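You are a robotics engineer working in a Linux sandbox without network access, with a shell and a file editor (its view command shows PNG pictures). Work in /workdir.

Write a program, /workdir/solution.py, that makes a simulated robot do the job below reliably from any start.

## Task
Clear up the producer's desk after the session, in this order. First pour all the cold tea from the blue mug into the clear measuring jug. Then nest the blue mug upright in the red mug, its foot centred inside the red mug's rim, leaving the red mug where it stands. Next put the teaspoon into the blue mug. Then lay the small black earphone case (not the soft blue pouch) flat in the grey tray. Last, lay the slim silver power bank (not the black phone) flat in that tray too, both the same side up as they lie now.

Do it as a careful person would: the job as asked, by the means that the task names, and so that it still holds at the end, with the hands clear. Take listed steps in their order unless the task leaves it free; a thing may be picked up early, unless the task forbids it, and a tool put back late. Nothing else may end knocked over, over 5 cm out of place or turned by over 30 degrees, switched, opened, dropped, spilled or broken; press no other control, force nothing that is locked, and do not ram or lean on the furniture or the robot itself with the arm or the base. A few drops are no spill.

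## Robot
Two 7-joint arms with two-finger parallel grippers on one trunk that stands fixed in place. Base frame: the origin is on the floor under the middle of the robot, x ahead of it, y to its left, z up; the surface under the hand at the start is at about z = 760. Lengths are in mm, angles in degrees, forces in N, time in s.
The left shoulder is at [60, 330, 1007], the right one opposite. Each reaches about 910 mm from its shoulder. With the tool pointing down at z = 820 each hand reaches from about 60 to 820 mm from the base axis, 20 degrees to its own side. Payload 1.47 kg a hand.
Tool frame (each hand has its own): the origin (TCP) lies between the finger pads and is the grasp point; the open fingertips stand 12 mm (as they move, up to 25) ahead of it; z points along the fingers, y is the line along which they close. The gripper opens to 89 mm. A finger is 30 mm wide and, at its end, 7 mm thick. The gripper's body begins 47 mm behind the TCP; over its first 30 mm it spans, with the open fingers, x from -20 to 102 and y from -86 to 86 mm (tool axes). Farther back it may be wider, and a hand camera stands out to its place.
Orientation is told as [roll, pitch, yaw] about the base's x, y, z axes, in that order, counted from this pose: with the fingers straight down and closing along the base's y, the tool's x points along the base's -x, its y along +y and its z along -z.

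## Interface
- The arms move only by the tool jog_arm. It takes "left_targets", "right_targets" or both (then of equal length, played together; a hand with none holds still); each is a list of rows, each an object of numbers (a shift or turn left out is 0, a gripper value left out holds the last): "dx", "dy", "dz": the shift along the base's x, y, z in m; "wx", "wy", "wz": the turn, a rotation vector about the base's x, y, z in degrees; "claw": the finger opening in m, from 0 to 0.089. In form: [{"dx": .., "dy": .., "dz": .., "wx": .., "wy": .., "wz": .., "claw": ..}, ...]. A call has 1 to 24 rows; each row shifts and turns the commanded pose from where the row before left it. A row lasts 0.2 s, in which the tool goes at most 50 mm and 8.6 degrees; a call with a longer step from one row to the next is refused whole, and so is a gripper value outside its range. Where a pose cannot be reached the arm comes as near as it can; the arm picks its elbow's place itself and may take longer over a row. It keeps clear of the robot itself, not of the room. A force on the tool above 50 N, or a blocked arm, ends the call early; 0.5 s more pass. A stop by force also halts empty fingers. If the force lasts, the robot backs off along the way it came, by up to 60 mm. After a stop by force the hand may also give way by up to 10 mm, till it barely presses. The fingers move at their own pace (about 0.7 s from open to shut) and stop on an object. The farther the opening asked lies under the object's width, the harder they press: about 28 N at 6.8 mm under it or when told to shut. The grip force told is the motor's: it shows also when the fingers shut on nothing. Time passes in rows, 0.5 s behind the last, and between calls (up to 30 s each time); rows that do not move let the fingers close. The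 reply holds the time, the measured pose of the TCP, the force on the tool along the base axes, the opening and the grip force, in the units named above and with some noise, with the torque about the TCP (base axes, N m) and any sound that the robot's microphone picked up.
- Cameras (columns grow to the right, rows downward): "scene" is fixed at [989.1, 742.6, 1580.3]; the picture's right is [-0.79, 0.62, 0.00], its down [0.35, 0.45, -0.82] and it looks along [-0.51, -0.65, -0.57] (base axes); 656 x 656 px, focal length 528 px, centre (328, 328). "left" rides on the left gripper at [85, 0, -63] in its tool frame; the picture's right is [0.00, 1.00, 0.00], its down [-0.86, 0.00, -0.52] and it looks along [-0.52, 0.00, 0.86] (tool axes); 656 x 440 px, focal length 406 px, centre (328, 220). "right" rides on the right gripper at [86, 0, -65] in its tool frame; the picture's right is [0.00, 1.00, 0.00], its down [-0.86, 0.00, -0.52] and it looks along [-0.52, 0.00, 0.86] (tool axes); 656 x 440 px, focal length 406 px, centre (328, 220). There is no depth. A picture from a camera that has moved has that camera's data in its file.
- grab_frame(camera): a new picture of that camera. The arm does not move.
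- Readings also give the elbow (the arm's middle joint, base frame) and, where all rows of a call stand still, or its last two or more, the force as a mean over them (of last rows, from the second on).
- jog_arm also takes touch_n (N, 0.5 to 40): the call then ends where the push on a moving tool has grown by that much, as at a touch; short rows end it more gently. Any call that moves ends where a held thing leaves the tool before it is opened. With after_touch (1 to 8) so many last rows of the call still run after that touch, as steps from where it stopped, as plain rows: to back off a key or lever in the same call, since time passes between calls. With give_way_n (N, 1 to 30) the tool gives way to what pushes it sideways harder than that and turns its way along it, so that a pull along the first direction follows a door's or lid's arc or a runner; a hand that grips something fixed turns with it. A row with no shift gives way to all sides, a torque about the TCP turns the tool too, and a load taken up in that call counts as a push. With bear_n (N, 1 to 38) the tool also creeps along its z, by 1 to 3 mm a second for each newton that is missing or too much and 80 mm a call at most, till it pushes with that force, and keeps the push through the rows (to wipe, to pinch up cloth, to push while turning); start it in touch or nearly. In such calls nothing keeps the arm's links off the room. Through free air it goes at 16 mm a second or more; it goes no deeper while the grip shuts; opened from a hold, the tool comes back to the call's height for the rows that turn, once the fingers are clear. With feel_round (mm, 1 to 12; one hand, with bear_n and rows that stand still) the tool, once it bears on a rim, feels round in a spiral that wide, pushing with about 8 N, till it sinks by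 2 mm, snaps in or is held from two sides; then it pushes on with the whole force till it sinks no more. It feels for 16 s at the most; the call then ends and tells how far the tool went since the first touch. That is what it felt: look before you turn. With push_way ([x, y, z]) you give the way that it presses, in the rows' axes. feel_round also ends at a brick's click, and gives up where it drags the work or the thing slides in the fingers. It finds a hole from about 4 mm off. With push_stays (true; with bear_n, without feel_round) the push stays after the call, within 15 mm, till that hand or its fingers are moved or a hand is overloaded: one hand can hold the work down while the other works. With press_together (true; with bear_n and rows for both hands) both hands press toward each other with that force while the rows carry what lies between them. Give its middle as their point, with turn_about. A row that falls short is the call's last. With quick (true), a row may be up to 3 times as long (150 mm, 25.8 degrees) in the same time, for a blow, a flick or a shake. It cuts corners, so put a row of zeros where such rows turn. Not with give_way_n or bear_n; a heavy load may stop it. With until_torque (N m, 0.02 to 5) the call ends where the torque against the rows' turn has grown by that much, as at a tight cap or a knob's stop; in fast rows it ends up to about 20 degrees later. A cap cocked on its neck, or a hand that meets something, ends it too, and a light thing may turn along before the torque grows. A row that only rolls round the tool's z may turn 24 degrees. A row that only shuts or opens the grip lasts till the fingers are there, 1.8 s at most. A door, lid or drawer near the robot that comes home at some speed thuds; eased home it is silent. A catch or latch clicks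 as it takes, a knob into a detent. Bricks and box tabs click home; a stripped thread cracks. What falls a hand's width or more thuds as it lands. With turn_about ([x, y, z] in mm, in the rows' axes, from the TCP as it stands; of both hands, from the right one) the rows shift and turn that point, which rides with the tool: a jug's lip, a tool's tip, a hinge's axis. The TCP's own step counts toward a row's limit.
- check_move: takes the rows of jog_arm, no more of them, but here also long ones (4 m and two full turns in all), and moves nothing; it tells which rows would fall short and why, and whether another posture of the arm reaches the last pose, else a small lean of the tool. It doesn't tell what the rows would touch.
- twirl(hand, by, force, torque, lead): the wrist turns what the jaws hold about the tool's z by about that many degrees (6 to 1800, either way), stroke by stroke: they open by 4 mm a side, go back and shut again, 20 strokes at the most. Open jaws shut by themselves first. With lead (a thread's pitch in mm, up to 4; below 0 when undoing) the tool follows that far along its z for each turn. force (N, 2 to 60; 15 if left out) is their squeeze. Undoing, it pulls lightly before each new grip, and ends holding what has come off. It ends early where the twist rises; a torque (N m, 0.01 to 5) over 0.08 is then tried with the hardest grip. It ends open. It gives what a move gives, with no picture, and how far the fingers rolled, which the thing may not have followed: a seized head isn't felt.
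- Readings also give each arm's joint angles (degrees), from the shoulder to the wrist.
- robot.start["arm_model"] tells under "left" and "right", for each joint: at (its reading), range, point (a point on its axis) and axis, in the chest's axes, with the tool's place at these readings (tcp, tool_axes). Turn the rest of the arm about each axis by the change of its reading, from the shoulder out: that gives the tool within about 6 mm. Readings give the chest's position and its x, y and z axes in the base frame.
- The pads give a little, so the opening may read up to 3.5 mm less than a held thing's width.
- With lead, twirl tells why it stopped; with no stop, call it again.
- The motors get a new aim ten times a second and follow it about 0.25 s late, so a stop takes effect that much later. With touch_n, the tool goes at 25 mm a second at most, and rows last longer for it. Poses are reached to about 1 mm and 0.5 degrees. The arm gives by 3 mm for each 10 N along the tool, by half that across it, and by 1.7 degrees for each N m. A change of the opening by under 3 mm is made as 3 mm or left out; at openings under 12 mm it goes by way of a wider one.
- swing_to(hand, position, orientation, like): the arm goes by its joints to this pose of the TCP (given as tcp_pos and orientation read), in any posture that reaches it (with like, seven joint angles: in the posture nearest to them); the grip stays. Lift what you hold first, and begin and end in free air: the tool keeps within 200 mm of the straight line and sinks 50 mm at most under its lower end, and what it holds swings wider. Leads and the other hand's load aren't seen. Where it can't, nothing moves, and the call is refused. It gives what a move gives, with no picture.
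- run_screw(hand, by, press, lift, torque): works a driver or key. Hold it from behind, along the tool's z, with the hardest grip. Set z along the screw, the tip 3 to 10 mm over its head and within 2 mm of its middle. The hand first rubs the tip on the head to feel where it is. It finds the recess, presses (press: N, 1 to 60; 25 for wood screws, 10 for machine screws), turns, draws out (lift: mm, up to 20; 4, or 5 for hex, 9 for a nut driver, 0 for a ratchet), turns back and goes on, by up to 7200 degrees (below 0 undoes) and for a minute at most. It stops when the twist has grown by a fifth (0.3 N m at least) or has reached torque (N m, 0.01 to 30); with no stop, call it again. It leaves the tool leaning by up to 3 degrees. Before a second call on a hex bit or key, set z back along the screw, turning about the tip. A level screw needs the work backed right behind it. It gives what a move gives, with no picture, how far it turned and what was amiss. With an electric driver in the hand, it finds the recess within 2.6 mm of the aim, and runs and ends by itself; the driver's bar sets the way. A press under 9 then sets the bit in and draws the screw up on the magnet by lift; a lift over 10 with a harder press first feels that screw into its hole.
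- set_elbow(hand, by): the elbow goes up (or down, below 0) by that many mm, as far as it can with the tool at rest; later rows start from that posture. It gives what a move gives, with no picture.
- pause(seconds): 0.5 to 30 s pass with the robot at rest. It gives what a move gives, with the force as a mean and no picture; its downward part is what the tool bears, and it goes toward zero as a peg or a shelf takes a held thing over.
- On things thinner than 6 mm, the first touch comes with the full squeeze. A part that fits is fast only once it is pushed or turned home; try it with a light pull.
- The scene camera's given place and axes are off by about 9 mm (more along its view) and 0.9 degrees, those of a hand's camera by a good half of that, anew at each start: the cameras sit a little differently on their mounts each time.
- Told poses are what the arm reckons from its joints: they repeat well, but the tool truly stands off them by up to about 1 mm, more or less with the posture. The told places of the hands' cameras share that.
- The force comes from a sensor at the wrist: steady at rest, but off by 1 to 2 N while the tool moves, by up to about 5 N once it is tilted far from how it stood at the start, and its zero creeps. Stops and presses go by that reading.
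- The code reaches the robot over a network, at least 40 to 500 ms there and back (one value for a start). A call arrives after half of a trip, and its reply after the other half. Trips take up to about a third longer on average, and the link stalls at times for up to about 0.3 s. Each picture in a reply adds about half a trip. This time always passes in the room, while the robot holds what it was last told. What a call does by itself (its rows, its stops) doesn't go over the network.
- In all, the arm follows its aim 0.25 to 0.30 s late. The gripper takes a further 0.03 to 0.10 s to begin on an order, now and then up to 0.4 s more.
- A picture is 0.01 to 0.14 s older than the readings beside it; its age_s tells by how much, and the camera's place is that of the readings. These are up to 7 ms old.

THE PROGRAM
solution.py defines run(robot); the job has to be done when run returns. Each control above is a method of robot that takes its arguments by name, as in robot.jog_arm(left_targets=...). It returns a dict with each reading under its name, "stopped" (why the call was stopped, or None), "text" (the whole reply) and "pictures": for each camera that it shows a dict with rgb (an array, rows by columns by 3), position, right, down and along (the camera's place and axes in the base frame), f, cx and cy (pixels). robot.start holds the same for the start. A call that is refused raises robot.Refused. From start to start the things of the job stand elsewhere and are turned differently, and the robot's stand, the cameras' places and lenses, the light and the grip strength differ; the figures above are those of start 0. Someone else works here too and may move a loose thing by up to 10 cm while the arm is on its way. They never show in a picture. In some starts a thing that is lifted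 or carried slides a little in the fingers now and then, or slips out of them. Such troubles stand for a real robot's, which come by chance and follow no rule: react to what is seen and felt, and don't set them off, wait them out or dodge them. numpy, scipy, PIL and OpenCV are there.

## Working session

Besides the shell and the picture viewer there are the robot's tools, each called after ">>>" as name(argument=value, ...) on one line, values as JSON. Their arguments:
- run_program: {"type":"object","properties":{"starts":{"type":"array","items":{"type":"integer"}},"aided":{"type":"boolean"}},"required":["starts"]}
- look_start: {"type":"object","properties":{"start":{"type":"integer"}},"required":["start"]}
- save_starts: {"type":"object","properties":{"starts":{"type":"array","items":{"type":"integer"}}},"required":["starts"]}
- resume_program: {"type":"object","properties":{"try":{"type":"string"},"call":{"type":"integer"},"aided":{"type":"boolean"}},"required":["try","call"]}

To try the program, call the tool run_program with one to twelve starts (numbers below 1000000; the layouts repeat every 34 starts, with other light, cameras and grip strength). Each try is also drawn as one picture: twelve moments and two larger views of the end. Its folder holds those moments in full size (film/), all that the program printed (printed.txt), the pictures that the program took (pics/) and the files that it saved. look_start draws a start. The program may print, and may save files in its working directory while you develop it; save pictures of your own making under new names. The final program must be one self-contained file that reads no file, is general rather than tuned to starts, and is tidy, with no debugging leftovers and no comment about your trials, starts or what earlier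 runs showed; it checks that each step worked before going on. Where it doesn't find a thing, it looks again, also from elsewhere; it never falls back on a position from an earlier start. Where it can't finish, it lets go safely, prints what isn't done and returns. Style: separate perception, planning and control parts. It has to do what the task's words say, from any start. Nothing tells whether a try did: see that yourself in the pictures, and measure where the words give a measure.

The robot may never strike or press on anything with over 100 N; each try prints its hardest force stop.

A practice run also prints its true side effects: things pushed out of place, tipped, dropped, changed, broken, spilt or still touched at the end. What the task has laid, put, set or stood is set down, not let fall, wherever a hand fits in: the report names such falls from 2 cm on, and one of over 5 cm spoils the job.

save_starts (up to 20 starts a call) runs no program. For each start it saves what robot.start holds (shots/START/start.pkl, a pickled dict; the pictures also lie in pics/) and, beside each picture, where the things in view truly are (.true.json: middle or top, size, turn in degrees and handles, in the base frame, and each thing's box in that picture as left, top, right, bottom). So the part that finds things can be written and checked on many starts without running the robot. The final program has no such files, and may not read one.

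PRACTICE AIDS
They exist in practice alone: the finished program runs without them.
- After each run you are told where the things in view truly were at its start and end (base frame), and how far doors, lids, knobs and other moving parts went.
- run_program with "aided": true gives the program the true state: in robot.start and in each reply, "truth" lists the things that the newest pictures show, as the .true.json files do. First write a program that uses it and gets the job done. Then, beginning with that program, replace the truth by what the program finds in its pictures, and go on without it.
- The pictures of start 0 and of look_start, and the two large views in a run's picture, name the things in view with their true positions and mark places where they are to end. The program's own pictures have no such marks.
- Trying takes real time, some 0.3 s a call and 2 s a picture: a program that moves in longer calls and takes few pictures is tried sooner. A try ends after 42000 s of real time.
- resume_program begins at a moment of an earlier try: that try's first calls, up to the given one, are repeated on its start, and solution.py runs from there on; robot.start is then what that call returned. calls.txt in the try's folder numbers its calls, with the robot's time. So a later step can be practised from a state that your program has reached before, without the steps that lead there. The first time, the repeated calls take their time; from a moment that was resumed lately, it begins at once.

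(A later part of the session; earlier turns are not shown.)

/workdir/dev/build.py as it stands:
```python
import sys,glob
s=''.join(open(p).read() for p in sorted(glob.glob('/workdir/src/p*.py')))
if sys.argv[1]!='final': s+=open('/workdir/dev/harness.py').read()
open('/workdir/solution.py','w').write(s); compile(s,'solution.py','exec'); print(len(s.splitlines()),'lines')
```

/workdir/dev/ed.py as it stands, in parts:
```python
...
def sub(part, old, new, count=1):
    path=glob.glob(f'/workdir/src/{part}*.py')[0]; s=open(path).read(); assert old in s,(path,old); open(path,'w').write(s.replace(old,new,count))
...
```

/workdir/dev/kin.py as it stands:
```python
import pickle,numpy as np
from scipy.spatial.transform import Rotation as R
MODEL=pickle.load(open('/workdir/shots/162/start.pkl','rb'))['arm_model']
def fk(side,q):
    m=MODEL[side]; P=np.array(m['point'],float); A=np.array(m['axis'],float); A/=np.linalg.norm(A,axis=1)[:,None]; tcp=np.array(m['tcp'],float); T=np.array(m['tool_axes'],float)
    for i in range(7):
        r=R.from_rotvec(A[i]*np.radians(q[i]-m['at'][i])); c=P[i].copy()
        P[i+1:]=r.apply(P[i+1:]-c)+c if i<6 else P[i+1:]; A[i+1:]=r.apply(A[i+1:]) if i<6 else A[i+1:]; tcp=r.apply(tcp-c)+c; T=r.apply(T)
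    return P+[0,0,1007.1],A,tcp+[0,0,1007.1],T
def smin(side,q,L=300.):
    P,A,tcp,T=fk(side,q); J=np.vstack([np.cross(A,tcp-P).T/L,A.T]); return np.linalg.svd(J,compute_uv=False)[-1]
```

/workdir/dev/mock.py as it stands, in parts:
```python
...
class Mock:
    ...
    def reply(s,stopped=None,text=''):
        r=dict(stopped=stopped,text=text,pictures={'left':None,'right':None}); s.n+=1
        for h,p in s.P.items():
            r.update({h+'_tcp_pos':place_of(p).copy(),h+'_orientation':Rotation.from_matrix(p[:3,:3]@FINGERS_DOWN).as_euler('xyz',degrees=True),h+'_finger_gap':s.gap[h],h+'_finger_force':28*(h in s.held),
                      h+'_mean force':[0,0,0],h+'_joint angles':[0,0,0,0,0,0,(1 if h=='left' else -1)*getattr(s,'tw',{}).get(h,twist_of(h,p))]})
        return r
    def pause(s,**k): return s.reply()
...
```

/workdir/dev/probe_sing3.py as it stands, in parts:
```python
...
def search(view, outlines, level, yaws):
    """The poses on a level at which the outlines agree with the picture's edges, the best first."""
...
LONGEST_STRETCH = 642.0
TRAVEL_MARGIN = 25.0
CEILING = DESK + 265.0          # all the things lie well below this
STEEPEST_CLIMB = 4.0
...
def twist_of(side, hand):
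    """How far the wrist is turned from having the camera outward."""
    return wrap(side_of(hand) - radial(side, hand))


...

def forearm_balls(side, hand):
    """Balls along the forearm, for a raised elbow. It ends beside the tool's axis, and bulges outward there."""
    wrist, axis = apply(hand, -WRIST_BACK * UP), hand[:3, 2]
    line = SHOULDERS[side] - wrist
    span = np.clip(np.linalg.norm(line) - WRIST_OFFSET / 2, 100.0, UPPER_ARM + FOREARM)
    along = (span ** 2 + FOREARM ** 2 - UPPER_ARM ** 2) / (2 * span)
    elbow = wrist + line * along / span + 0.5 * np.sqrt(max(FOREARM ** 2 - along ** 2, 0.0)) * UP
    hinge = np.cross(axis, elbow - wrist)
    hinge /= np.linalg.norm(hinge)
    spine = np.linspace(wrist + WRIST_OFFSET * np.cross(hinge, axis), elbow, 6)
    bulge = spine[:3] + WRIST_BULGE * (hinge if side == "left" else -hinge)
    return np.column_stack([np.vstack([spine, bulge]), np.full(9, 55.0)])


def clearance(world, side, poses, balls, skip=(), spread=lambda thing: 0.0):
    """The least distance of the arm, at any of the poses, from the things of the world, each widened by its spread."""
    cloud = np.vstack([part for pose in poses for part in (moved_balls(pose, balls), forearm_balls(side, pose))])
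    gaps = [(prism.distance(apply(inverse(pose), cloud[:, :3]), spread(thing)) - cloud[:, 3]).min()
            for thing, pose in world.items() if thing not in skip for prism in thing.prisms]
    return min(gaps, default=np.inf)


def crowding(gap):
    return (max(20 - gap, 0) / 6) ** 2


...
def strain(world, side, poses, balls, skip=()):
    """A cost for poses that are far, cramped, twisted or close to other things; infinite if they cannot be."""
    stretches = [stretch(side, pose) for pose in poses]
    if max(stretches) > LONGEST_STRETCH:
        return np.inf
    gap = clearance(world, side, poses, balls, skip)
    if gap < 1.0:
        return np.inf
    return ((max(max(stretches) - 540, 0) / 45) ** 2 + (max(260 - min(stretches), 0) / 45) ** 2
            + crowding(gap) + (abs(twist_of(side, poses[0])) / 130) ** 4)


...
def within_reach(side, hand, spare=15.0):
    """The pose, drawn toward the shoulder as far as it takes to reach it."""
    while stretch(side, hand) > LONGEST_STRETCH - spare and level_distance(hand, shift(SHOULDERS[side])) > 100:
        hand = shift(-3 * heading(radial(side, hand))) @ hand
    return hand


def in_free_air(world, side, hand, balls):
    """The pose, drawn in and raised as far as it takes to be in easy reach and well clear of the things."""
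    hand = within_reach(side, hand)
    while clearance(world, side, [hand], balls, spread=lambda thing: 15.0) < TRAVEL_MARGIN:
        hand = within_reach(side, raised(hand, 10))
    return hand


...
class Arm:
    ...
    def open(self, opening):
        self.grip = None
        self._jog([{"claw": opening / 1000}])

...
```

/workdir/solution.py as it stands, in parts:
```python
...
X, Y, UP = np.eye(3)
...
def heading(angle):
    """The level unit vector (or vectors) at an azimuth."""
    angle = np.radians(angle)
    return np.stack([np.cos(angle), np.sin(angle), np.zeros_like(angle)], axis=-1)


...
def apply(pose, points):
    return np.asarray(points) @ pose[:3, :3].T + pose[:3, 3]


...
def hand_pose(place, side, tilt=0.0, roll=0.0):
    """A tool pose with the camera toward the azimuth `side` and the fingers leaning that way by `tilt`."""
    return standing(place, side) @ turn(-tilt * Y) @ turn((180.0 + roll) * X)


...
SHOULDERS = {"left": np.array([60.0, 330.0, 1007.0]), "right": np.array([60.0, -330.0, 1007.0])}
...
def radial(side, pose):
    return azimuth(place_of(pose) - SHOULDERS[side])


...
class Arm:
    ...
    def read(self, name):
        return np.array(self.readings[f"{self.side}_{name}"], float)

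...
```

```bash
cd /workdir && cp solution.py dev/probe_sing3.py && cp dev/final_050.py solution.py && python - $(ls -d runs/*_start162 | tail -1) <<'E'
import sys,re; sys.path.insert(0,'dev')
from kin import *
T={}
for l in open(sys.argv[1]+'/map.txt'):
    r,z,tw=map(int,l.split()[:3]); q=eval(re.search(r'J (\[.*?\])',l).group(1)); F=float(re.search(r'F (\S+)',l).group(1)); off=int(l.split()[-1])
    T.setdefault((tw,z),{})[r]='%4.1f/%3.0f%s'%(F,1000*smin('right',q),'!' if off>5 else '*' if abs(q[2])>12 else ' ')
    if F>.8: print(l.strip())
print('force wobble / 1000*smin')
for k in sorted(T): print(k,' '.join(f'{r}:{v}' for r,v in sorted(T[k].items())))
E
```

```text
560 920 0 J [50.2, 5.7, -2.9, 138.7, 6.8, -4.4, -5.6] F 1.9 off 2
530 945 0 J [44.6, -3.0, 2.0, 143.9, 1.8, -0.9, -1.6] F 3.9 off 3
force wobble / 1000*smin
(0, 870) 440: 0.2/ 91  470: 0.3/ 80  500: 0.3/ 79  530: 0.2/ 87  560: 0.3/103  590: 0.2/125  620: 0.3/149 
(0, 895) 440: 0.3/ 84  470: 0.3/ 51  500: 0.2/ 30  530: 0.4/ 41  560: 0.1/ 68  590: 0.3/ 99  620: 0.4/132 
(0, 920) 440: 0.2/117  470: 0.2/ 74  500: 0.3/ 34  530: 0.4/ 17  560: 1.9/ 50  590: 0.4/ 87  620: 0.4/122 
(0, 945) 440: 0.2/167  470: 0.2/122  500: 0.2/ 83  530: 3.9/ 60  560: 0.3/ 66  590: 0.3/ 91  620: 0.3/126 
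(0, 970) 440: 0.2/217  470: 0.3/169  500: 0.3/131  530: 0.3/104  560: 0.2/ 98  590: 0.3/111  620: 0.2/137 
(0, 1000) 440: 0.2/271  470: 0.3/224  500: 0.2/186  530: 0.3/157  560: 0.3/143  590: 0.2/146  620: 0.2/163 
(12, 890) 490: 0.2/ 86  520: 0.3/ 89  550: 0.2/ 94  580: 0.2/103 
(12, 920) 490: 0.3/ 88  520: 0.2/ 94  550: 0.3/103  580: 0.3/115 
(12, 950) 490: 0.3/122  520: 0.3/117  550: 0.2/120  580: 0.3/128 
(25, 890) 490: 0.3/168  520: 0.2/170  550: 0.1/172  580: 0.3/182 
(25, 920) 490: 0.2/179  520: 0.3/182  550: 0.2/187  580: 0.2/194 
(25, 950) 490: 0.1/203  520: 0.3/202  550: 0.3/204  580: 0.3/209 
```

```bash
cd /workdir && cmp solution.py dev/final_050.py; python - <<'E'
import sys,glob; sys.path.insert(0,'dev')
import kin
for f in sorted(glob.glob('/workdir/src/p*.py')): exec(compile(open(f).read(),f,'exec'))
def pose_of(q):
    P,A,tcp,T=kin.fk('right',q); H=np.eye(4); H[:3,:3]=T.T; H[:3,3]=tcp; return H
def dist(H,back,out,up): return np.linalg.norm(apply(H,-back*UP)-SHOULDERS['right']-out*heading(radial('right',H))-up*UP)
rng=np.random.default_rng(0); S=[]
while len(S)<4000:
    q=[0,rng.uniform(-20,20),0,rng.uniform(125,170),rng.uniform(-90,90),rng.uniform(-30,25),0]; H=pose_of(q)
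    tilt=np.degrees(np.arccos(-H[2,2]))
    if 28<tilt<56: S.append((kin.smin('right',q),H,tilt))
s=np.array([a[0] for a in S])
for back,out,up in[(590,135,365),(550,160,340),(500,190,305),(450,222,270),(400,255,235)]:
    d=np.array([dist(a[1],back,out,up) for a in S])
    print(back,out,up,'largest d with smin<.066: %.0f'%d[s<.066].max(),' <.08: %.0f'%d[s<.08].max(),'least smin at d>60,80,100:',[round(s[d>k].min(),3) for k in(60,80,100)],'share inside %.2f'%(d<d[s<.066].max()).mean(),'true share %.2f'%(s<.066).mean())
for r,z,tw in[(560,920,0),(530,945,0),(528,927,0),(550,920,0),(600,940,0),(520,920,12),(520,920,25)]:
    print(r,z,tw,round(dist(hand_pose(SHOULDERS['right']*[1,1,0]+r*X+z*UP,tw,40),590,135,365)))
E
```

```text
590 135 365 largest d with smin<.066: 160  <.08: 169 least smin at d>60,80,100: [np.float64(0.004), np.float64(0.005), np.float64(0.005)] share inside 0.86 true share 0.28
550 160 340 largest d with smin<.066: 153  <.08: 163 least smin at d>60,80,100: [np.float64(0.004), np.float64(0.005), np.float64(0.005)] share inside 0.86 true share 0.28
500 190 305 largest d with smin<.066: 146  <.08: 154 least smin at d>60,80,100: [np.float64(0.004), np.float64(0.005), np.float64(0.005)] share inside 0.86 true share 0.28
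450 222 270 largest d with smin<.066: 147  <.08: 149 least smin at d>60,80,100: [np.float64(0.002), np.float64(0.005), np.float64(0.009)] share inside 0.90 true share 0.28
400 255 235 largest d with smin<.066: 151  <.08: 156 least smin at d>60,80,100: [np.float64(0.002), np.float64(0.005), np.float64(0.009)] share inside 0.94 true share 0.28
560 920 0 46
530 945 0 30
528 927 0 15
550 920 0 36
600 940 0 88
520 920 12 80
520 920 25 166
```

```bash
cd /workdir && sed -n 1,49p dev/mock.py | cut -c1-220 | grep -n "def pause\|def reply\|def __init__" ; grep -n "def pause" dev/mock.py; tail -n 16 dev/mock.py | cut -c1-260; cat dev/ed.py
```

```text
17:    def __init__(s,W,rng,moves):
20:    def reply(s,stopped=None,text=''):
26:    def pause(s,**k): return s.reply()
26:    def pause(s,**k): return s.reply()
jug_has_tea=lambda v,p:True
calibrated_mount=lambda v:np.eye(4)
if len(sys.argv)>3:
    _c=Workplace.choose
    def choose(self,options,arm=None):
        o=_c(self,options,arm); p=o.poses[1]; side=o.side or arm.side
        if o.grip: print('>',o.grip.thing.name[-6:],side[0],'c%.1f tilt%.0f tw%.0f d%.0f'%(o.cost,np.degrees(np.arccos(-p[2,2])),twist_of(side,p),stretch(side,p)),np.round(place_of(self.world[o.grip.thing])[:2]),round(yaw_of(self.world[o.grip.thing])),'mug',np
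        return o
    Workplace.choose=choose
import io,contextlib
for k in range(int(sys.argv[1]),int(sys.argv[2])):
    rng=np.random.default_rng(k); W=world_of(k%34); M=Mock(W,rng,[] if k<34 else [BLUE,SPOON,CASE,BANK]); M.W0=dict(W); t0=time.time(); o=io.StringIO()
    with contextlib.redirect_stdout(o): run(M)
    txt=[l[:45] for l in o.getvalue().splitlines() if 'cleared' not in l]
    if txt or M.near or M.far or len(sys.argv)>3: print(k,'calls',M.n,'%.0fs'%(time.time()-t0),'far',round(M.far),'tw',round(M.maxtw),M.near,txt[:2],txt[-1:] if len(txt)>2 else '',flush=True)
    if txt and len(sys.argv)>3: print({t.name[-6:]:(*np.round(place_of(p)[:2]).astype(int).tolist(),round(yaw_of(p))) for t,p in M.W.items()}); import pickle; pickle.dump({t.name:p for t,p in M.W.items()},open(f'dev/w{k}.pkl','wb'))
import glob
def sub(part, old, new, count=1):
    path=glob.glob(f'/workdir/src/{part}*.py')[0]; s=open(path).read(); assert old in s,(path,old); open(path,'w').write(s.replace(old,new,count))
def between(part, a, b, new):
    path=glob.glob(f'/workdir/src/{part}*.py')[0]; s=open(path).read(); i=s.index(a); j=s.index(b,i) if b else len(s); open(path,'w').write(s[:i]+new+s[j:])
```

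```bash
cd /workdir && export OMP_NUM_THREADS=1 && python - <<'E'
s=open('dev/mock.py').read()
s=s.replace("    def pause(s,**k): return s.reply()\n","""    def pause(s,**k):
        for h,(t,_) in s.held.items():
            p=s.P[h]; d=np.linalg.norm(apply(p,-590*UP)-SHOULDERS[h]-135*heading(radial(h,p))-365*UP)
            key=('LOCK',t.name[-5:],[x.name for x in traceback.extract_stack() if x.name in('lift','approach','pour','nest','move_mug','lower','stow','stow_spoon')][-1])
            if d<62: s.near[key]=min(round(d),s.near.get(key,99))
        return s.reply()
""")
open('dev/mock.py','w').write(s)
E
(timeout 570 python dev/mock.py 0 17 v > /tmp/b0.txt 2>/tmp/b0.err & timeout 570 python dev/mock.py 17 34 v > /tmp/b1.txt 2>/tmp/b1.err; wait); echo BEFORE; grep -h LOCK /tmp/b0.txt /tmp/b1.txt | cut -c1-200
python - <<'E'
exec(open('dev/ed.py').read())
sub('p4','TRAVEL_MARGIN = 25.0\n','SINGULAR_MARGIN = 85.0\nTRAVEL_MARGIN = 25.0\n')
sub('p4','''def forearm_balls(side, hand):''','''def singular_distance(side, hand):
    """How far a pose is from those with an upright upper arm and a straight wrist, in which a load may shake."""
    behind = apply(hand, -590 * UP) - SHOULDERS[side]
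    return np.linalg.norm(behind - 135 * heading(radial(side, hand)) - 365 * UP)


def forearm_balls(side, hand):''')
sub('p4','''    """A cost for poses that are far, cramped, twisted or close to other things; infinite if they cannot be."""''','''    """A cost for poses that are far, cramped, twisted, singular or close to things; infinite if they cannot be."""''')
sub('p4','''    return ((max(max(stretches) - 540, 0) / 45) ** 2 + (max(260 - min(stretches), 0) / 45) ** 2
            + crowding(gap) + (abs(twist_of(side, poses[0])) / 130) ** 4)''','''    singular = SINGULAR_MARGIN - min(singular_distance(side, pose) for pose in poses)
    return ((max(max(stretches) - 540, 0) / 45) ** 2 + (max(260 - min(stretches), 0) / 45) ** 2
            + (max(singular, 0) / 15) ** 2 + crowding(gap) + (abs(twist_of(side, poses[0])) / 130) ** 4)''')
sub('p4','''    """The pose, drawn in and raised as far as it takes to be in easy reach and well clear of the things."""
    hand = within_reach(side, hand)
    while clearance(world, side, [hand], balls, spread=lambda thing: 15.0) < TRAVEL_MARGIN:''','''    """The pose, drawn in and raised as far as it takes to be in easy reach and well clear of the things."""
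    hand = within_reach(side, hand)
    while (clearance(world, side, [hand], balls, spread=lambda thing: 15.0) < TRAVEL_MARGIN
           or singular_distance(side, hand) < 0.75 * SINGULAR_MARGIN):''')
E
(timeout 570 python dev/mock.py 0 17 v > /tmp/a0.txt 2>/tmp/a0.err & timeout 570 python dev/mock.py 17 34 v > /tmp/a1.txt 2>/tmp/a1.err; wait); echo AFTER; cat /tmp/a0.txt /tmp/a1.txt | grep -v "{} \[\]" | cut -c1-200; echo changed picks; diff <(cat /tmp/b0.err /tmp/b1.err | sed 's/ c[0-9.]* / /; s/ mug \[.*$//') <(cat /tmp/a0.err /tmp/a1.err | sed 's/ c[0-9.]* / /; s/ mug \[.*$//') | cut -c1-120
```

```text
BEFORE
5 calls 252 8s far 0 tw 117 {('LOCK', 'e mug', 'nest'): 25} [] 
6 calls 244 7s far 0 tw 102 {('LOCK', 'e mug', 'nest'): 57} [] 
11 calls 241 8s far 0 tw 102 {('LOCK', 'e mug', 'nest'): 57} [] 
26 calls 242 8s far 0 tw 103 {('LOCK', 'e mug', 'nest'): 12} [] 
28 calls 246 9s far 0 tw 118 {('LOCK', 'e mug', 'nest'): 60} [] 
29 calls 248 8s far 0 tw 111 {('LOCK', 'e mug', 'nest'): 46, ('LOCK', 'spoon', 'lift'): 39} [] 
30 calls 246 8s far 0 tw 118 {('LOCK', 'e mug', 'nest'): 44} [] 
AFTER
20 calls 241 8s far 0 tw 117 {('arm', 'lift', 'spoon'): 17, ('arm', 'lift', 'e mug'): 18} [] 
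31 calls 239 8s far 0 tw 117 {('lift', 'tray'): 6} [] 
changed picks
21c21
< > ue mug r tilt40 tw91 d426 [ 527. -380.] 126
---
> > ue mug r tilt40 tw-65 d348 [ 527. -380.] 126
85c85
< > ue mug r tilt40 tw-74 d261 [ 399. -399.] -136
---
> > ue mug r tilt40 tw73 d258 [ 399. -399.] -136
118c118
< > aspoon r tilt15 tw-13 d165 [ 333. -155.] 21
---
> > aspoon l tilt15 tw-96 d475 [ 333. -155.] 21
120c120
< > r bank r tilt3 tw-61 d593 [691. -75.] 141
---
> > r bank l tilt15 tw-7 d625 [691. -75.] 141
```

```bash
cd /workdir && export OMP_NUM_THREADS=1 && python - <<'E'
exec(open('dev/ed.py').read())
sub('p4','"""The pose, drawn in and raised as far as it takes to be in easy reach and well clear of the things."""','"""The pose, drawn in and raised till it is in easy reach, and well clear of the things and the singularity."""')
E
python dev/build.py final && python dev/lint.py && (timeout 560 python dev/mock.py 34 57 > /tmp/m0.txt 2>&1 & timeout 560 python dev/mock.py 57 80 > /tmp/m1.txt 2>&1; wait); cat /tmp/m0.txt /tmp/m1.txt | cut -c1-200; cp solution.py dev/final_059.py; rm -rf dev/src_059; cp -r src dev/src_059
```

```text
1944 lines
used once: ['__post_init__']
long: []
[]
36 calls 265 9s far 0 tw 118 {('lift', 'teaspoon'): 1} [] 
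38 calls 266 12s far 0 tw 102 {('lift', 'tray'): 7} [] 
40 calls 306 11s far 0 tw 102 {} ['Setback: no way is in reach'] 
58 calls 270 11s far 0 tw 154 {('lift', 'tray'): 1} [] 
60 calls 269 10s far 0 tw 119 {('lift', 'red mug'): 5} [] 
72 calls 266 10s far 0 tw 102 {('lift', 'tray'): 5} [] 
```

>>> run_program(starts=[169,170,171,172,175,176,181,191,196,198,199,200], aided=false)

```text
start 169: the program ran to its end; ended at 421 s after 267 calls; force stops 0; side effects: none; picture: runs/059_start169/film.png
truly, at the start (base frame, mm): mug middle [499.0, -440.0, 807.0], turned 132.0 degrees; measuring jug middle [685.0, -490.0, 832.0], turned -100.0 degrees; mug middle [761.0, -217.0, 807.0], turned 154.0 degrees; teaspoon middle [458.0, -219.0, 767.0], turned 4.0 degrees; earphone case middle [533.0, 348.0, 809.0], turned -111.0 degrees; drive tray top [530.0, -20.0, 763.0], turned -90.0 degrees; slim power bank middle [758.0, -16.0, 766.0], turned -80.0 degrees; drive tray middle [530.0, -20.0, 772.0], turned -90.0 degrees; mobile phone middle [525.0, 169.0, 764.0], turned -93.0 degrees
truly, at the end (base frame, mm): mug middle [759.0, -228.0, 899.0], turned -171.0 degrees; measuring jug middle [685.0, -490.0, 832.0], turned -100.0 degrees; mug middle [761.0, -217.0, 807.0], turned 154.0 degrees; teaspoon middle [793.0, -220.0, 920.0], turned -162.0 degrees; earphone case middle [531.0, 29.0, 779.0], turned 180.0 degrees; drive tray top [530.0, -20.0, 763.0], turned -90.0 degrees; slim power bank middle [531.0, -75.0, 770.0], turned 0.0 degrees; soft pouch middle [537.0, 476.0, 809.0]; padded laptop sleeve middle [515.0, 447.0, 777.0], turned -89.0 degrees
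truly, parts that move: microphone preamp gain knob turns from 0 (shut) to 270 (open) degrees: -0 at the start, -0 to -0 on the way, -0 at the end; microphone preamp low cut selector turns from 0 (shut) to 120 (open) degrees: -0 at the start, -0 to -0 on the way, -0 at the end; headphone amplifier singer level knob turns from 0 (shut) to 270 (open) degrees: -0 at the start, -0 to -0 on the way, -0 at the end; headphone amplifier drums level knob turns from 0 (shut) to 270 (open) degrees: -0 at the start, -0 to -0 on the way, -0 at the end; headphone amplifier guest level knob turns from 0 (shut) to 270 (open) degrees: -0 at the start, -0 to -0 on the way, -0 at the end; keyboard tray slides from 0 (shut) to 170 (open) mm: 0 at the start, 0 to 0 on the way, 0 at the end
The desk is cleared.

start 170: the program ran to its end; ended at 403 s after 277 calls; force stops 0; side effects: none; picture: runs/059_start170/film.png
truly, at the start (base frame, mm): mug middle [436.0, -341.0, 807.0], turned 61.0 degrees; measuring jug middle [712.0, -440.0, 832.0], turned 27.0 degrees; mug middle [694.0, -63.0, 807.0], turned 149.0 degrees; teaspoon middle [528.0, -143.0, 767.0], turned -75.0 degrees; earphone case middle [491.0, 459.0, 809.0], turned -74.0 degrees; drive tray top [480.0, 80.0, 763.0], turned -90.0 degrees; slim power bank middle [613.0, 70.0, 766.0], turned 167.0 degrees; drive tray middle [480.0, 80.0, 772.0], turned -90.0 degrees
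truly, at the end (base frame, mm): mug middle [691.0, -68.0, 899.0], turned 168.0 degrees; measuring jug middle [712.0, -440.0, 832.0], turned 27.0 degrees; mug middle [694.0, -63.0, 807.0], turned 149.0 degrees; teaspoon middle [727.0, -62.0, 922.0], turned -150.0 degrees; earphone case middle [482.0, 20.0, 779.0], turned -180.0 degrees; drive tray top [480.0, 80.0, 763.0], turned -90.0 degrees; slim power bank middle [481.0, 136.0, 770.0], turned 180.0 degrees; right light bar middle [912.0, -442.0, 1091.0], turned -90.0 degrees; soft pouch middle [487.0, 576.0, 809.0]; mobile phone middle [475.0, 269.0, 764.0], turned -93.0 degrees; right light bar power key middle [894.0, -442.0, 960.0], slid to -0.0 (shut 0.0, open 3.0); padded laptop sleeve middle [465.0, 547.0, 777.0], turned -89.0 degrees
truly, parts that move: right light bar power key slides from 0 (shut) to 3 (open) mm: -0 at the start, -0 to -0 on the way, -0 at the end; microphone preamp gain knob turns from 0 (shut) to 270 (open) degrees: -0 at the start, -0 to -0 on the way, -0 at the end; microphone preamp low cut selector turns from 0 (shut) to 120 (open) degrees: -0 at the start, -0 to -0 on the way, -0 at the end; microphone preamp pad switch turns from -7 (shut) to 7 (open) degrees: -7 at the start, -7 to -7 on the way, -7 at the end; headphone amplifier singer level knob turns from 0 (shut) to 270 (open) degrees: -0 at the start, -0 to -0 on the way, -0 at the end; headphone amplifier drums level knob turns from 0 (shut) to 270 (open) degrees: -0 at the start, -0 to -0 on the way, -0 at the end; headphone amplifier guest level knob turns from 0 (shut) to 270 (open) degrees: -0 at the start, -0 to -0 on the way, -0 at the end; wide screen power key slides from 0 (shut) to 3 (open) mm: -0 at the start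, -0 to -0 on the way, -0 at the end
The desk is cleared.

start 171: the program ran to its end; ended at 537 s after 329 calls; force stops 0; side effects: none; picture: runs/059_start171/film.png
truly, at the start (base frame, mm): mug middle [403.0, -448.0, 807.0], turned 119.0 degrees; measuring jug middle [649.0, -563.0, 832.0], turned 141.0 degrees; mug middle [775.0, -160.0, 807.0], turned -83.0 degrees; teaspoon middle [483.0, -230.0, 767.0], turned 173.0 degrees; earphone case middle [415.0, 358.0, 809.0], turned -87.0 degrees; drive tray top [480.0, -20.0, 763.0], turned -90.0 degrees; slim power bank middle [777.0, 34.0, 766.0], turned 93.0 degrees
truly, at the end (base frame, mm): mug middle [758.0, -152.0, 899.0], turned -146.0 degrees; measuring jug middle [649.0, -563.0, 832.0], turned 141.0 degrees; mug middle [775.0, -159.0, 807.0], turned -83.0 degrees; teaspoon middle [792.0, -139.0, 921.0], turned -176.0 degrees; earphone case middle [481.0, -81.0, 779.0], turned 180.0 degrees; drive tray top [480.0, -20.0, 763.0], turned -90.0 degrees; slim power bank middle [480.0, 23.0, 770.0], turned 0.0 degrees; soft pouch middle [487.0, 476.0, 809.0]; padded laptop sleeve middle [465.0, 447.0, 777.0], turned -89.0 degrees; right light bar middle [912.0, -542.0, 1091.0], turned -90.0 degrees
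truly, parts that move: right light bar power key slides from 0 (shut) to 3 (open) mm: -0 at the start, -0 to -0 on the way, -0 at the end; microphone preamp gain knob turns from 0 (shut) to 270 (open) degrees: -0 at the start, -0 to -0 on the way, -0 at the end; headphone amplifier singer level knob turns from 0 (shut) to 270 (open) degrees: -0 at the start, -0 to -0 on the way, -0 at the end; microphone preamp low cut selector turns from 0 (shut) to 120 (open) degrees: -0 at the start, -0 to -0 on the way, -0 at the end; microphone preamp pad switch turns from -7 (shut) to 7 (open) degrees: -7 at the start, -7 to -7 on the way, -7 at the end; headphone amplifier drums level knob turns from 0 (shut) to 270 (open) degrees: -0 at the start, -0 to -0 on the way, -0 at the end; headphone amplifier guest level knob turns from 0 (shut) to 270 (open) degrees: -0 at the start, -0 to -0 on the way, -0 at the end
The desk is cleared.

start 172: the program ran to its end; ended at 507 s after 282 calls; force stops 0; side effects: none; picture: runs/059_start172/film.png
truly, at the start (base frame, mm): mug middle [425.0, -307.0, 807.0], turned -55.0 degrees; measuring jug middle [496.0, -547.0, 832.0], turned 2.0 degrees; mug middle [716.0, -105.0, 807.0], turned 175.0 degrees; teaspoon middle [433.0, -189.0, 767.0], turned -168.0 degrees; earphone case middle [442.0, 354.0, 809.0], turned 107.0 degrees; drive tray top [430.0, -20.0, 763.0], turned -90.0 degrees; slim power bank middle [743.0, 43.0, 766.0], turned 177.0 degrees
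truly, at the end (base frame, mm): mug middle [723.0, -120.0, 899.0], turned -128.0 degrees; measuring jug middle [495.0, -547.0, 832.0], turned 2.0 degrees; mug middle [716.0, -105.0, 807.0], turned 175.0 degrees; teaspoon middle [750.0, -96.0, 921.0], turned -150.0 degrees; earphone case middle [432.0, -80.0, 779.0], turned 0.0 degrees; drive tray top [430.0, -20.0, 763.0], turned -90.0 degrees; slim power bank middle [432.0, 25.0, 770.0], turned -180.0 degrees; soft pouch middle [437.0, 476.0, 809.0]; right light bar middle [862.0, -542.0, 1091.0], turned -90.0 degrees; padded laptop sleeve middle [415.0, 447.0, 777.0], turned -89.0 degrees
truly, parts that move: microphone preamp gain knob turns from 0 (shut) to 270 (open) degrees: -0 at the start, -0 to -0 on the way, -0 at the end; microphone preamp low cut selector turns from 0 (shut) to 120 (open) degrees: -0 at the start, -0 to -0 on the way, -0 at the end; headphone amplifier singer level knob turns from 0 (shut) to 270 (open) degrees: -0 at the start, -0 to -0 on the way, -0 at the end; microphone preamp pad switch turns from -7 (shut) to 7 (open) degrees: -7 at the start, -7 to -7 on the way, -7 at the end; headphone amplifier drums level knob turns from 0 (shut) to 270 (open) degrees: -0 at the start, -0 to -0 on the way, -0 at the end; right light bar power key slides from 0 (shut) to 3 (open) mm: -0 at the start, -0 to -0 on the way, -0 at the end
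The desk is cleared.

start 175: the program ran to its end; ended at 486 s after 291 calls; force stops 0; side effects: none; picture: runs/059_start175/film.png
truly, at the start (base frame, mm): mug middle [517.0, -364.0, 807.0], turned 126.0 degrees; measuring jug middle [722.0, -301.0, 832.0], turned 62.0 degrees; mug middle [526.0, -156.0, 807.0], turned -71.0 degrees; teaspoon middle [387.0, -159.0, 767.0], turned 42.0 degrees; earphone case middle [429.0, 469.0, 809.0], turned -9.0 degrees; drive tray top [480.0, 80.0, 763.0], turned -90.0 degrees; slim power bank middle [713.0, -53.0, 766.0], turned -148.0 degrees
truly, at the end (base frame, mm): mug middle [514.0, -156.0, 899.0], turned -108.0 degrees; measuring jug middle [722.0, -301.0, 832.0], turned 62.0 degrees; mug middle [526.0, -156.0, 807.0], turned -71.0 degrees; teaspoon middle [525.0, -157.0, 921.0], turned 104.0 degrees; earphone case middle [480.0, 16.0, 779.0], turned -180.0 degrees; drive tray top [480.0, 80.0, 763.0], turned -90.0 degrees; slim power bank middle [480.0, 124.0, 770.0], turned 179.0 degrees; right light bar middle [912.0, -442.0, 1091.0], turned -90.0 degrees; soft pouch middle [487.0, 576.0, 809.0]; mobile phone middle [475.0, 269.0, 764.0], turned -93.0 degrees; right light bar power key middle [894.0, -442.0, 960.0], slid to -0.0 (shut 0.0, open 3.0); padded laptop sleeve middle [465.0, 547.0, 777.0], turned -89.0 degrees
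truly, parts that move: right light bar power key slides from 0 (shut) to 3 (open) mm: -0 at the start, -0 to -0 on the way, -0 at the end; headphone amplifier singer level knob turns from 0 (shut) to 270 (open) degrees: -0 at the start, -0 to -0 on the way, -0 at the end; headphone amplifier drums level knob turns from 0 (shut) to 270 (open) degrees: -0 at the start, -0 to -0 on the way, -0 at the end; headphone amplifier guest level knob turns from 0 (shut) to 270 (open) degrees: -0 at the start, -0 to -0 on the way, -0 at the end; microphone preamp gain knob turns from 0 (shut) to 270 (open) degrees: -0 at the start, -0 to -0 on the way, -0 at the end; microphone preamp low cut selector turns from 0 (shut) to 120 (open) degrees: -0 at the start, -0 to -0 on the way, -0 at the end; microphone preamp pad switch turns from -7 (shut) to 7 (open) degrees: -7 at the start, -7 to -7 on the way, -7 at the end; wide screen power key slides from 0 (shut) to 3 (open) mm: -0 at the start, -0 to -0 on the way, -0 at the end
The desk is cleared.

start 176: the program ran to its end; ended at 480 s after 305 calls; force stops 0; side effects: none; picture: runs/059_start176/film.png
truly, at the start (base frame, mm): mug middle [373.0, -307.0, 807.0], turned -136.0 degrees; measuring jug middle [576.0, -391.0, 832.0], turned -78.0 degrees; mug middle [572.0, -92.0, 807.0], turned 168.0 degrees; teaspoon middle [382.0, -183.0, 767.0], turned -155.0 degrees; earphone case middle [387.0, 454.0, 809.0], turned -152.0 degrees; drive tray top [430.0, 80.0, 763.0], turned -90.0 degrees; slim power bank middle [571.0, 62.0, 766.0], turned 121.0 degrees; drive tray middle [430.0, 80.0, 772.0], turned -90.0 degrees; mobile phone middle [425.0, 269.0, 764.0], turned -93.0 degrees
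truly, at the end (base frame, mm): mug middle [608.0, -94.0, 899.0], turned 8.0 degrees; measuring jug middle [576.0, -391.0, 832.0], turned -78.0 degrees; mug middle [573.0, -92.0, 807.0], turned 168.0 degrees; teaspoon middle [601.0, -80.0, 921.0], turned -126.0 degrees; earphone case middle [432.0, 21.0, 779.0], turned -180.0 degrees; drive tray top [430.0, 80.0, 763.0], turned -90.0 degrees; slim power bank middle [432.0, 138.0, 770.0], turned 0.0 degrees; soft pouch middle [437.0, 576.0, 809.0]; microphone preamp gain knob middle [801.0, -471.0, 875.0], turned to -0.0 degrees (shut 0.0, open 270.0); mobile phone middle [425.0, 269.0, 764.0], turned -93.0 degrees; microphone preamp low cut selector middle [786.0, -529.0, 875.0], turned to -0.0 degrees (shut 0.0, open 120.0); padded laptop sleeve middle [415.0, 547.0, 777.0], turned -89.0 degrees
truly, parts that move: right light bar power key slides from 0 (shut) to 3 (open) mm: -0 at the start, -0 to -0 on the way, -0 at the end; microphone preamp gain knob turns from 0 (shut) to 270 (open) degrees: -0 at the start, -0 to -0 on the way, -0 at the end; microphone preamp low cut selector turns from 0 (shut) to 120 (open) degrees: -0 at the start, -0 to -0 on the way, -0 at the end; microphone preamp pad switch turns from -7 (shut) to 7 (open) degrees: -7 at the start, -7 to -7 on the way, -7 at the end; headphone amplifier singer level knob turns from 0 (shut) to 270 (open) degrees: -0 at the start, -0 to -0 on the way, -0 at the end; headphone amplifier drums level knob turns from 0 (shut) to 270 (open) degrees: -0 at the start, -0 to -0 on the way, -0 at the end; headphone amplifier guest level knob turns from 0 (shut) to 270 (open) degrees: -0 at the start, -0 to -0 on the way, -0 at the end; left light bar power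 key slides from 0 (shut) to 3 (open) mm: -0 at the start, -0 to -0 on the way, -0 at the end
The desk is cleared.

start 181: the program ran to its end; ended at 529 s after 295 calls; force stops 0; side effects: none; picture: runs/059_start181/film.png
truly, at the start (base frame, mm): mug middle [412.0, -383.0, 807.0], turned 99.0 degrees; measuring jug middle [680.0, -435.0, 832.0], turned -74.0 degrees; mug middle [609.0, -98.0, 807.0], turned -11.0 degrees; teaspoon middle [335.0, -77.0, 767.0], turned 177.0 degrees; earphone case middle [393.0, 456.0, 809.0], turned -139.0 degrees; drive tray top [430.0, 80.0, 763.0], turned -90.0 degrees; slim power bank middle [750.0, 99.0, 766.0], turned -179.0 degrees
truly, at the end (base frame, mm): mug middle [605.0, -82.0, 899.0], turned 40.0 degrees; measuring jug middle [680.0, -435.0, 832.0], turned -74.0 degrees; mug middle [609.0, -98.0, 807.0], turned -11.0 degrees; teaspoon middle [607.0, -102.0, 920.0], turned 149.0 degrees; earphone case middle [432.0, 19.0, 779.0], turned -180.0 degrees; drive tray top [430.0, 80.0, 763.0], turned -90.0 degrees; slim power bank middle [430.0, 124.0, 770.0], turned 180.0 degrees; right light bar middle [862.0, -442.0, 1091.0], turned -90.0 degrees; soft pouch middle [437.0, 576.0, 809.0]; mobile phone middle [425.0, 269.0, 764.0], turned -93.0 degrees; padded laptop sleeve middle [415.0, 547.0, 777.0], turned -89.0 degrees
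truly, parts that move: microphone preamp gain knob turns from 0 (shut) to 270 (open) degrees: -0 at the start, -0 to -0 on the way, -0 at the end; microphone preamp pad switch turns from -7 (shut) to 7 (open) degrees: -7 at the start, -7 to -7 on the way, -7 at the end; headphone amplifier singer level knob turns from 0 (shut) to 270 (open) degrees: -0 at the start, -0 to -0 on the way, -0 at the end; headphone amplifier drums level knob turns from 0 (shut) to 270 (open) degrees: -0 at the start, -0 to -0 on the way, -0 at the end; headphone amplifier guest level knob turns from 0 (shut) to 270 (open) degrees: -0 at the start, -0 to -0 on the way, -0 at the end; right light bar power key slides from 0 (shut) to 3 (open) mm: -0 at the start, -0 to -0 on the way, -0 at the end; microphone preamp low cut selector turns from 0 (shut) to 120 (open) degrees: -0 at the start, -0 to -0 on the way, -0 at the end; wide screen power key slides from 0 (shut) to 3 (open) mm: -0 at the start, -0 to -0 on the way, -0 at the end
The desk is cleared.

start 191: the program ran to its end; ended at 525 s after 336 calls; force stops 0; side effects: none; picture: runs/059_start191/film.png
truly, at the start (base frame, mm): mug middle [385.0, -412.0, 807.0], turned -136.0 degrees; measuring jug middle [653.0, -546.0, 832.0], turned 70.0 degrees; mug middle [663.0, -354.0, 807.0], turned -52.0 degrees; teaspoon middle [446.0, -301.0, 767.0], turned 168.0 degrees; earphone case middle [312.0, 354.0, 809.0], turned 163.0 degrees; drive tray top [430.0, -70.0, 763.0], turned -90.0 degrees; slim power bank middle [625.0, -93.0, 766.0], turned 131.0 degrees; drive tray middle [430.0, -70.0, 772.0], turned -90.0 degrees
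truly, at the end (base frame, mm): mug middle [634.0, -342.0, 899.0], turned -174.0 degrees; measuring jug middle [653.0, -546.0, 832.0], turned 71.0 degrees; mug middle [663.0, -354.0, 807.0], turned -52.0 degrees; teaspoon middle [668.0, -330.0, 921.0], turned -152.0 degrees; earphone case middle [431.0, -9.0, 779.0], turned 180.0 degrees; drive tray top [430.0, -70.0, 763.0], turned -90.0 degrees; slim power bank middle [430.0, -117.0, 770.0], turned 180.0 degrees; soft pouch middle [437.0, 426.0, 809.0]; padded laptop sleeve middle [415.0, 397.0, 777.0], turned -89.0 degrees; right light bar middle [862.0, -592.0, 1091.0], turned -90.0 degrees; small wireless keyboard middle [776.0, 442.0, 951.0], turned -75.0 degrees
truly, parts that move: left light bar power key slides from 0 (shut) to 3 (open) mm: -0 at the start, -0 to -0 on the way, -0 at the end; right light bar power key slides from 0 (shut) to 3 (open) mm: -0 at the start, -0 to -0 on the way, -0 at the end; headphone amplifier singer level knob turns from 0 (shut) to 270 (open) degrees: -0 at the start, -0 to -0 on the way, -0 at the end; wide screen power key slides from 0 (shut) to 3 (open) mm: -0 at the start, -0 to -0 on the way, -0 at the end; microphone preamp gain knob turns from 0 (shut) to 270 (open) degrees: -0 at the start, -0 to -0 on the way, -0 at the end; microphone preamp low cut selector turns from 0 (shut) to 120 (open) degrees: -0 at the start, -0 to -0 on the way, -0 at the end; microphone preamp pad switch turns from -7 (shut) to 7 (open) degrees: -7 at the start, -7 to -7 on the way, -7 at the end; headphone amplifier guest level knob turns from 0 (shut) to 270 (open) degrees: -0 at the start, -0 to -0 on the way, -0 at the end
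Setback: the blue mug left the fingers
Setback: the teaspoon is not where it was expected
The desk is cleared.

start 196: the program ran to its end; ended at 429 s after 273 calls; force stops 0; side effects: none; picture: runs/059_start196/film.png
truly, at the start (base frame, mm): mug middle [450.0, -168.0, 807.0], turned -90.0 degrees; measuring jug middle [450.0, -356.0, 832.0], turned -115.0 degrees; mug middle [568.0, -141.0, 807.0], turned 86.0 degrees; teaspoon middle [323.0, -81.0, 767.0], turned -88.0 degrees; earphone case middle [333.0, 511.0, 809.0], turned -108.0 degrees; drive tray top [430.0, 130.0, 763.0], turned -90.0 degrees; slim power bank middle [684.0, 37.0, 766.0], turned 144.0 degrees; drive tray middle [430.0, 130.0, 772.0], turned -90.0 degrees
truly, at the end (base frame, mm): mug middle [551.0, -168.0, 899.0], turned -151.0 degrees; measuring jug middle [450.0, -356.0, 832.0], turned -115.0 degrees; mug middle [568.0, -141.0, 807.0], turned 87.0 degrees; teaspoon middle [585.0, -155.0, 921.0], turned -172.0 degrees; earphone case middle [431.0, 70.0, 779.0], turned -180.0 degrees; drive tray top [430.0, 130.0, 763.0], turned -90.0 degrees; slim power bank middle [431.0, 178.0, 770.0], turned 0.0 degrees; right light bar middle [862.0, -392.0, 1091.0], turned -90.0 degrees; mobile phone middle [425.0, 319.0, 764.0], turned -93.0 degrees; microphone preamp pad switch middle [776.0, -533.0, 878.0], turned to -7.0 degrees (shut -7.0, open 7.0); soft pouch middle [437.0, 626.0, 809.0]
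truly, parts that move: microphone preamp gain knob turns from 0 (shut) to 270 (open) degrees: -0 at the start, -0 to -0 on the way, -0 at the end; headphone amplifier singer level knob turns from 0 (shut) to 270 (open) degrees: -0 at the start, -0 to -0 on the way, -0 at the end; headphone amplifier drums level knob turns from 0 (shut) to 270 (open) degrees: -0 at the start, -0 to -0 on the way, -0 at the end; headphone amplifier guest level knob turns from 0 (shut) to 270 (open) degrees: -0 at the start, -0 to -0 on the way, -0 at the end; right light bar power key slides from 0 (shut) to 3 (open) mm: -0 at the start, -0 to -0 on the way, -0 at the end; microphone preamp low cut selector turns from 0 (shut) to 120 (open) degrees: -0 at the start, -0 to -0 on the way, -0 at the end; microphone preamp pad switch turns from -7 (shut) to 7 (open) degrees: -7 at the start, -7 to -7 on the way, -7 at the end
The desk is cleared.

start 198: the program ran to its end; ended at 439 s after 294 calls; force stops 0; side effects: none; picture: runs/059_start198/film.png
truly, at the start (base frame, mm): mug middle [427.0, -411.0, 807.0], turned -128.0 degrees; measuring jug middle [607.0, -320.0, 832.0], turned -91.0 degrees; mug middle [565.0, -78.0, 807.0], turned -167.0 degrees; teaspoon middle [439.0, -248.0, 767.0], turned -87.0 degrees; earphone case middle [470.0, 522.0, 809.0], turned -78.0 degrees; drive tray top [430.0, 130.0, 763.0], turned -90.0 degrees; slim power bank middle [702.0, 28.0, 766.0], turned -38.0 degrees
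truly, at the end (base frame, mm): mug middle [571.0, -88.0, 899.0], turned -129.0 degrees; measuring jug middle [607.0, -320.0, 832.0], turned -91.0 degrees; mug middle [565.0, -78.0, 807.0], turned -167.0 degrees; teaspoon middle [603.0, -77.0, 922.0], turned 175.0 degrees; earphone case middle [429.0, 69.0, 779.0], turned 180.0 degrees; drive tray top [430.0, 130.0, 763.0], turned -90.0 degrees; slim power bank middle [430.0, 174.0, 770.0], turned -180.0 degrees; microphone preamp gain knob middle [801.0, -421.0, 875.0], turned to -0.0 degrees (shut 0.0, open 270.0); microphone preamp low cut selector middle [786.0, -479.0, 875.0], turned to -0.0 degrees (shut 0.0, open 120.0); mobile phone middle [425.0, 319.0, 764.0], turned -93.0 degrees; microphone preamp pad switch middle [776.0, -533.0, 878.0], turned to -7.0 degrees (shut -7.0, open 7.0); soft pouch middle [437.0, 626.0, 809.0]
truly, parts that move: microphone preamp gain knob turns from 0 (shut) to 270 (open) degrees: -0 at the start, -0 to -0 on the way, -0 at the end; microphone preamp low cut selector turns from 0 (shut) to 120 (open) degrees: -0 at the start, -0 to -0 on the way, -0 at the end; microphone preamp pad switch turns from -7 (shut) to 7 (open) degrees: -7 at the start, -7 to -7 on the way, -7 at the end; headphone amplifier singer level knob turns from 0 (shut) to 270 (open) degrees: -0 at the start, -0 to -0 on the way, -0 at the end; headphone amplifier drums level knob turns from 0 (shut) to 270 (open) degrees: -0 at the start, -0 to -0 on the way, -0 at the end; headphone amplifier guest level knob turns from 0 (shut) to 270 (open) degrees: -0 at the start, -0 to -0 on the way, -0 at the end; microphone preamp phantom power switch turns from -7 (shut) to 7 (open) degrees: -7 at the start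, -7 to -7 on the way, -7 at the end; right light bar power key slides from 0 (shut) to 3 (open) mm: -0 at the start, -0 to -0 on the way, -0 at the end
The desk is cleared.

start 199: the program ran to its end; ended at 423 s after 289 calls; force stops 0; side effects: none; picture: runs/059_start199/film.png
truly, at the start (base frame, mm): mug middle [447.0, -411.0, 807.0], turned -160.0 degrees; measuring jug middle [639.0, -568.0, 832.0], turned -136.0 degrees; mug middle [580.0, -118.0, 807.0], turned -90.0 degrees; teaspoon middle [333.0, -155.0, 767.0], turned 21.0 degrees; earphone case middle [324.0, 404.0, 809.0], turned -4.0 degrees; drive tray top [430.0, 30.0, 763.0], turned -90.0 degrees; slim power bank middle [691.0, -75.0, 766.0], turned 51.0 degrees
truly, at the end (base frame, mm): mug middle [564.0, -107.0, 899.0], turned -156.0 degrees; measuring jug middle [639.0, -568.0, 832.0], turned -136.0 degrees; mug middle [580.0, -118.0, 807.0], turned -90.0 degrees; teaspoon middle [585.0, -117.0, 921.0], turned 109.0 degrees; earphone case middle [429.0, -31.0, 779.0], turned 1.0 degrees; drive tray top [430.0, 30.0, 763.0], turned -90.0 degrees; slim power bank middle [429.0, 74.0, 770.0], turned 0.0 degrees; right light bar middle [862.0, -492.0, 1091.0], turned -90.0 degrees; soft pouch middle [437.0, 526.0, 809.0]; padded laptop sleeve middle [415.0, 497.0, 777.0], turned -89.0 degrees; mobile phone middle [425.0, 219.0, 764.0], turned -93.0 degrees
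truly, parts that move: microphone preamp gain knob turns from 0 (shut) to 270 (open) degrees: -0 at the start, -0 to -0 on the way, -0 at the end; left light bar power key slides from 0 (shut) to 3 (open) mm: -0 at the start, -0 to -0 on the way, -0 at the end; microphone preamp pad switch turns from -7 (shut) to 7 (open) degrees: -7 at the start, -7 to -7 on the way, -7 at the end; headphone amplifier singer level knob turns from 0 (shut) to 270 (open) degrees: -0 at the start, -0 to -0 on the way, -0 at the end; headphone amplifier drums level knob turns from 0 (shut) to 270 (open) degrees: -0 at the start, -0 to -0 on the way, -0 at the end; headphone amplifier guest level knob turns from 0 (shut) to 270 (open) degrees: -0 at the start, -0 to -0 on the way, -0 at the end; right light bar power key slides from 0 (shut) to 3 (open) mm: -0 at the start, -0 to -0 on the way, -0 at the end; microphone preamp low cut selector turns from 0 (shut) to 120 (open) degrees: -0 at the start, -0 to -0 on the way, -0 at the end
The desk is cleared.

start 200: the program ran to its end; ended at 409 s after 273 calls; force stops 0; side effects: none; picture: runs/059_start200/film.png
truly, at the start (base frame, mm): mug middle [420.0, -336.0, 807.0], turned -44.0 degrees; measuring jug middle [629.0, -411.0, 832.0], turned 24.0 degrees; mug middle [573.0, -105.0, 807.0], turned -86.0 degrees; teaspoon middle [318.0, -37.0, 767.0], turned 86.0 degrees; earphone case middle [337.0, 446.0, 809.0], turned -7.0 degrees; drive tray top [430.0, 80.0, 763.0], turned -90.0 degrees; slim power bank middle [723.0, 67.0, 766.0], turned 82.0 degrees
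truly, at the end (base frame, mm): mug middle [572.0, -69.0, 899.0], turned 90.0 degrees; measuring jug middle [629.0, -411.0, 832.0], turned 24.0 degrees; mug middle [573.0, -105.0, 807.0], turned -86.0 degrees; teaspoon middle [588.0, -96.0, 921.0], turned 149.0 degrees; earphone case middle [430.0, 19.0, 779.0], turned 180.0 degrees; drive tray top [430.0, 80.0, 763.0], turned -90.0 degrees; slim power bank middle [429.0, 123.0, 770.0], turned 0.0 degrees; right light bar middle [862.0, -442.0, 1091.0], turned -90.0 degrees; right light bar power key middle [844.0, -442.0, 960.0], slid to -0.0 (shut 0.0, open 3.0); soft pouch middle [437.0, 576.0, 809.0]; mobile phone middle [425.0, 269.0, 764.0], turned -93.0 degrees; microphone preamp low cut selector middle [786.0, -528.0, 875.0], turned to -0.0 degrees (shut 0.0, open 120.0); padded laptop sleeve middle [415.0, 547.0, 777.0], turned -89.0 degrees
truly, parts that move: right light bar power key slides from 0 (shut) to 3 (open) mm: -0 at the start, -0 to -0 on the way, -0 at the end; microphone preamp low cut selector turns from 0 (shut) to 120 (open) degrees: -0 at the start, -0 to -0 on the way, -0 at the end; microphone preamp pad switch turns from -7 (shut) to 7 (open) degrees: -7 at the start, -7 to -7 on the way, -7 at the end; headphone amplifier singer level knob turns from 0 (shut) to 270 (open) degrees: -0 at the start, -0 to -0 on the way, -0 at the end; headphone amplifier drums level knob turns from 0 (shut) to 270 (open) degrees: -0 at the start, -0 to -0 on the way, -0 at the end; headphone amplifier guest level knob turns from 0 (shut) to 270 (open) degrees: -0 at the start, -0 to -0 on the way, -0 at the end; microphone preamp gain knob turns from 0 (shut) to 270 (open) degrees: -0 at the start,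 -0 to -0 on the way, -0 at the end; left light bar power key slides from 0 (shut) to 3 (open) mm: -0 at the start, -0 to -0 on the way, -0 at the end
The desk is cleared.
```

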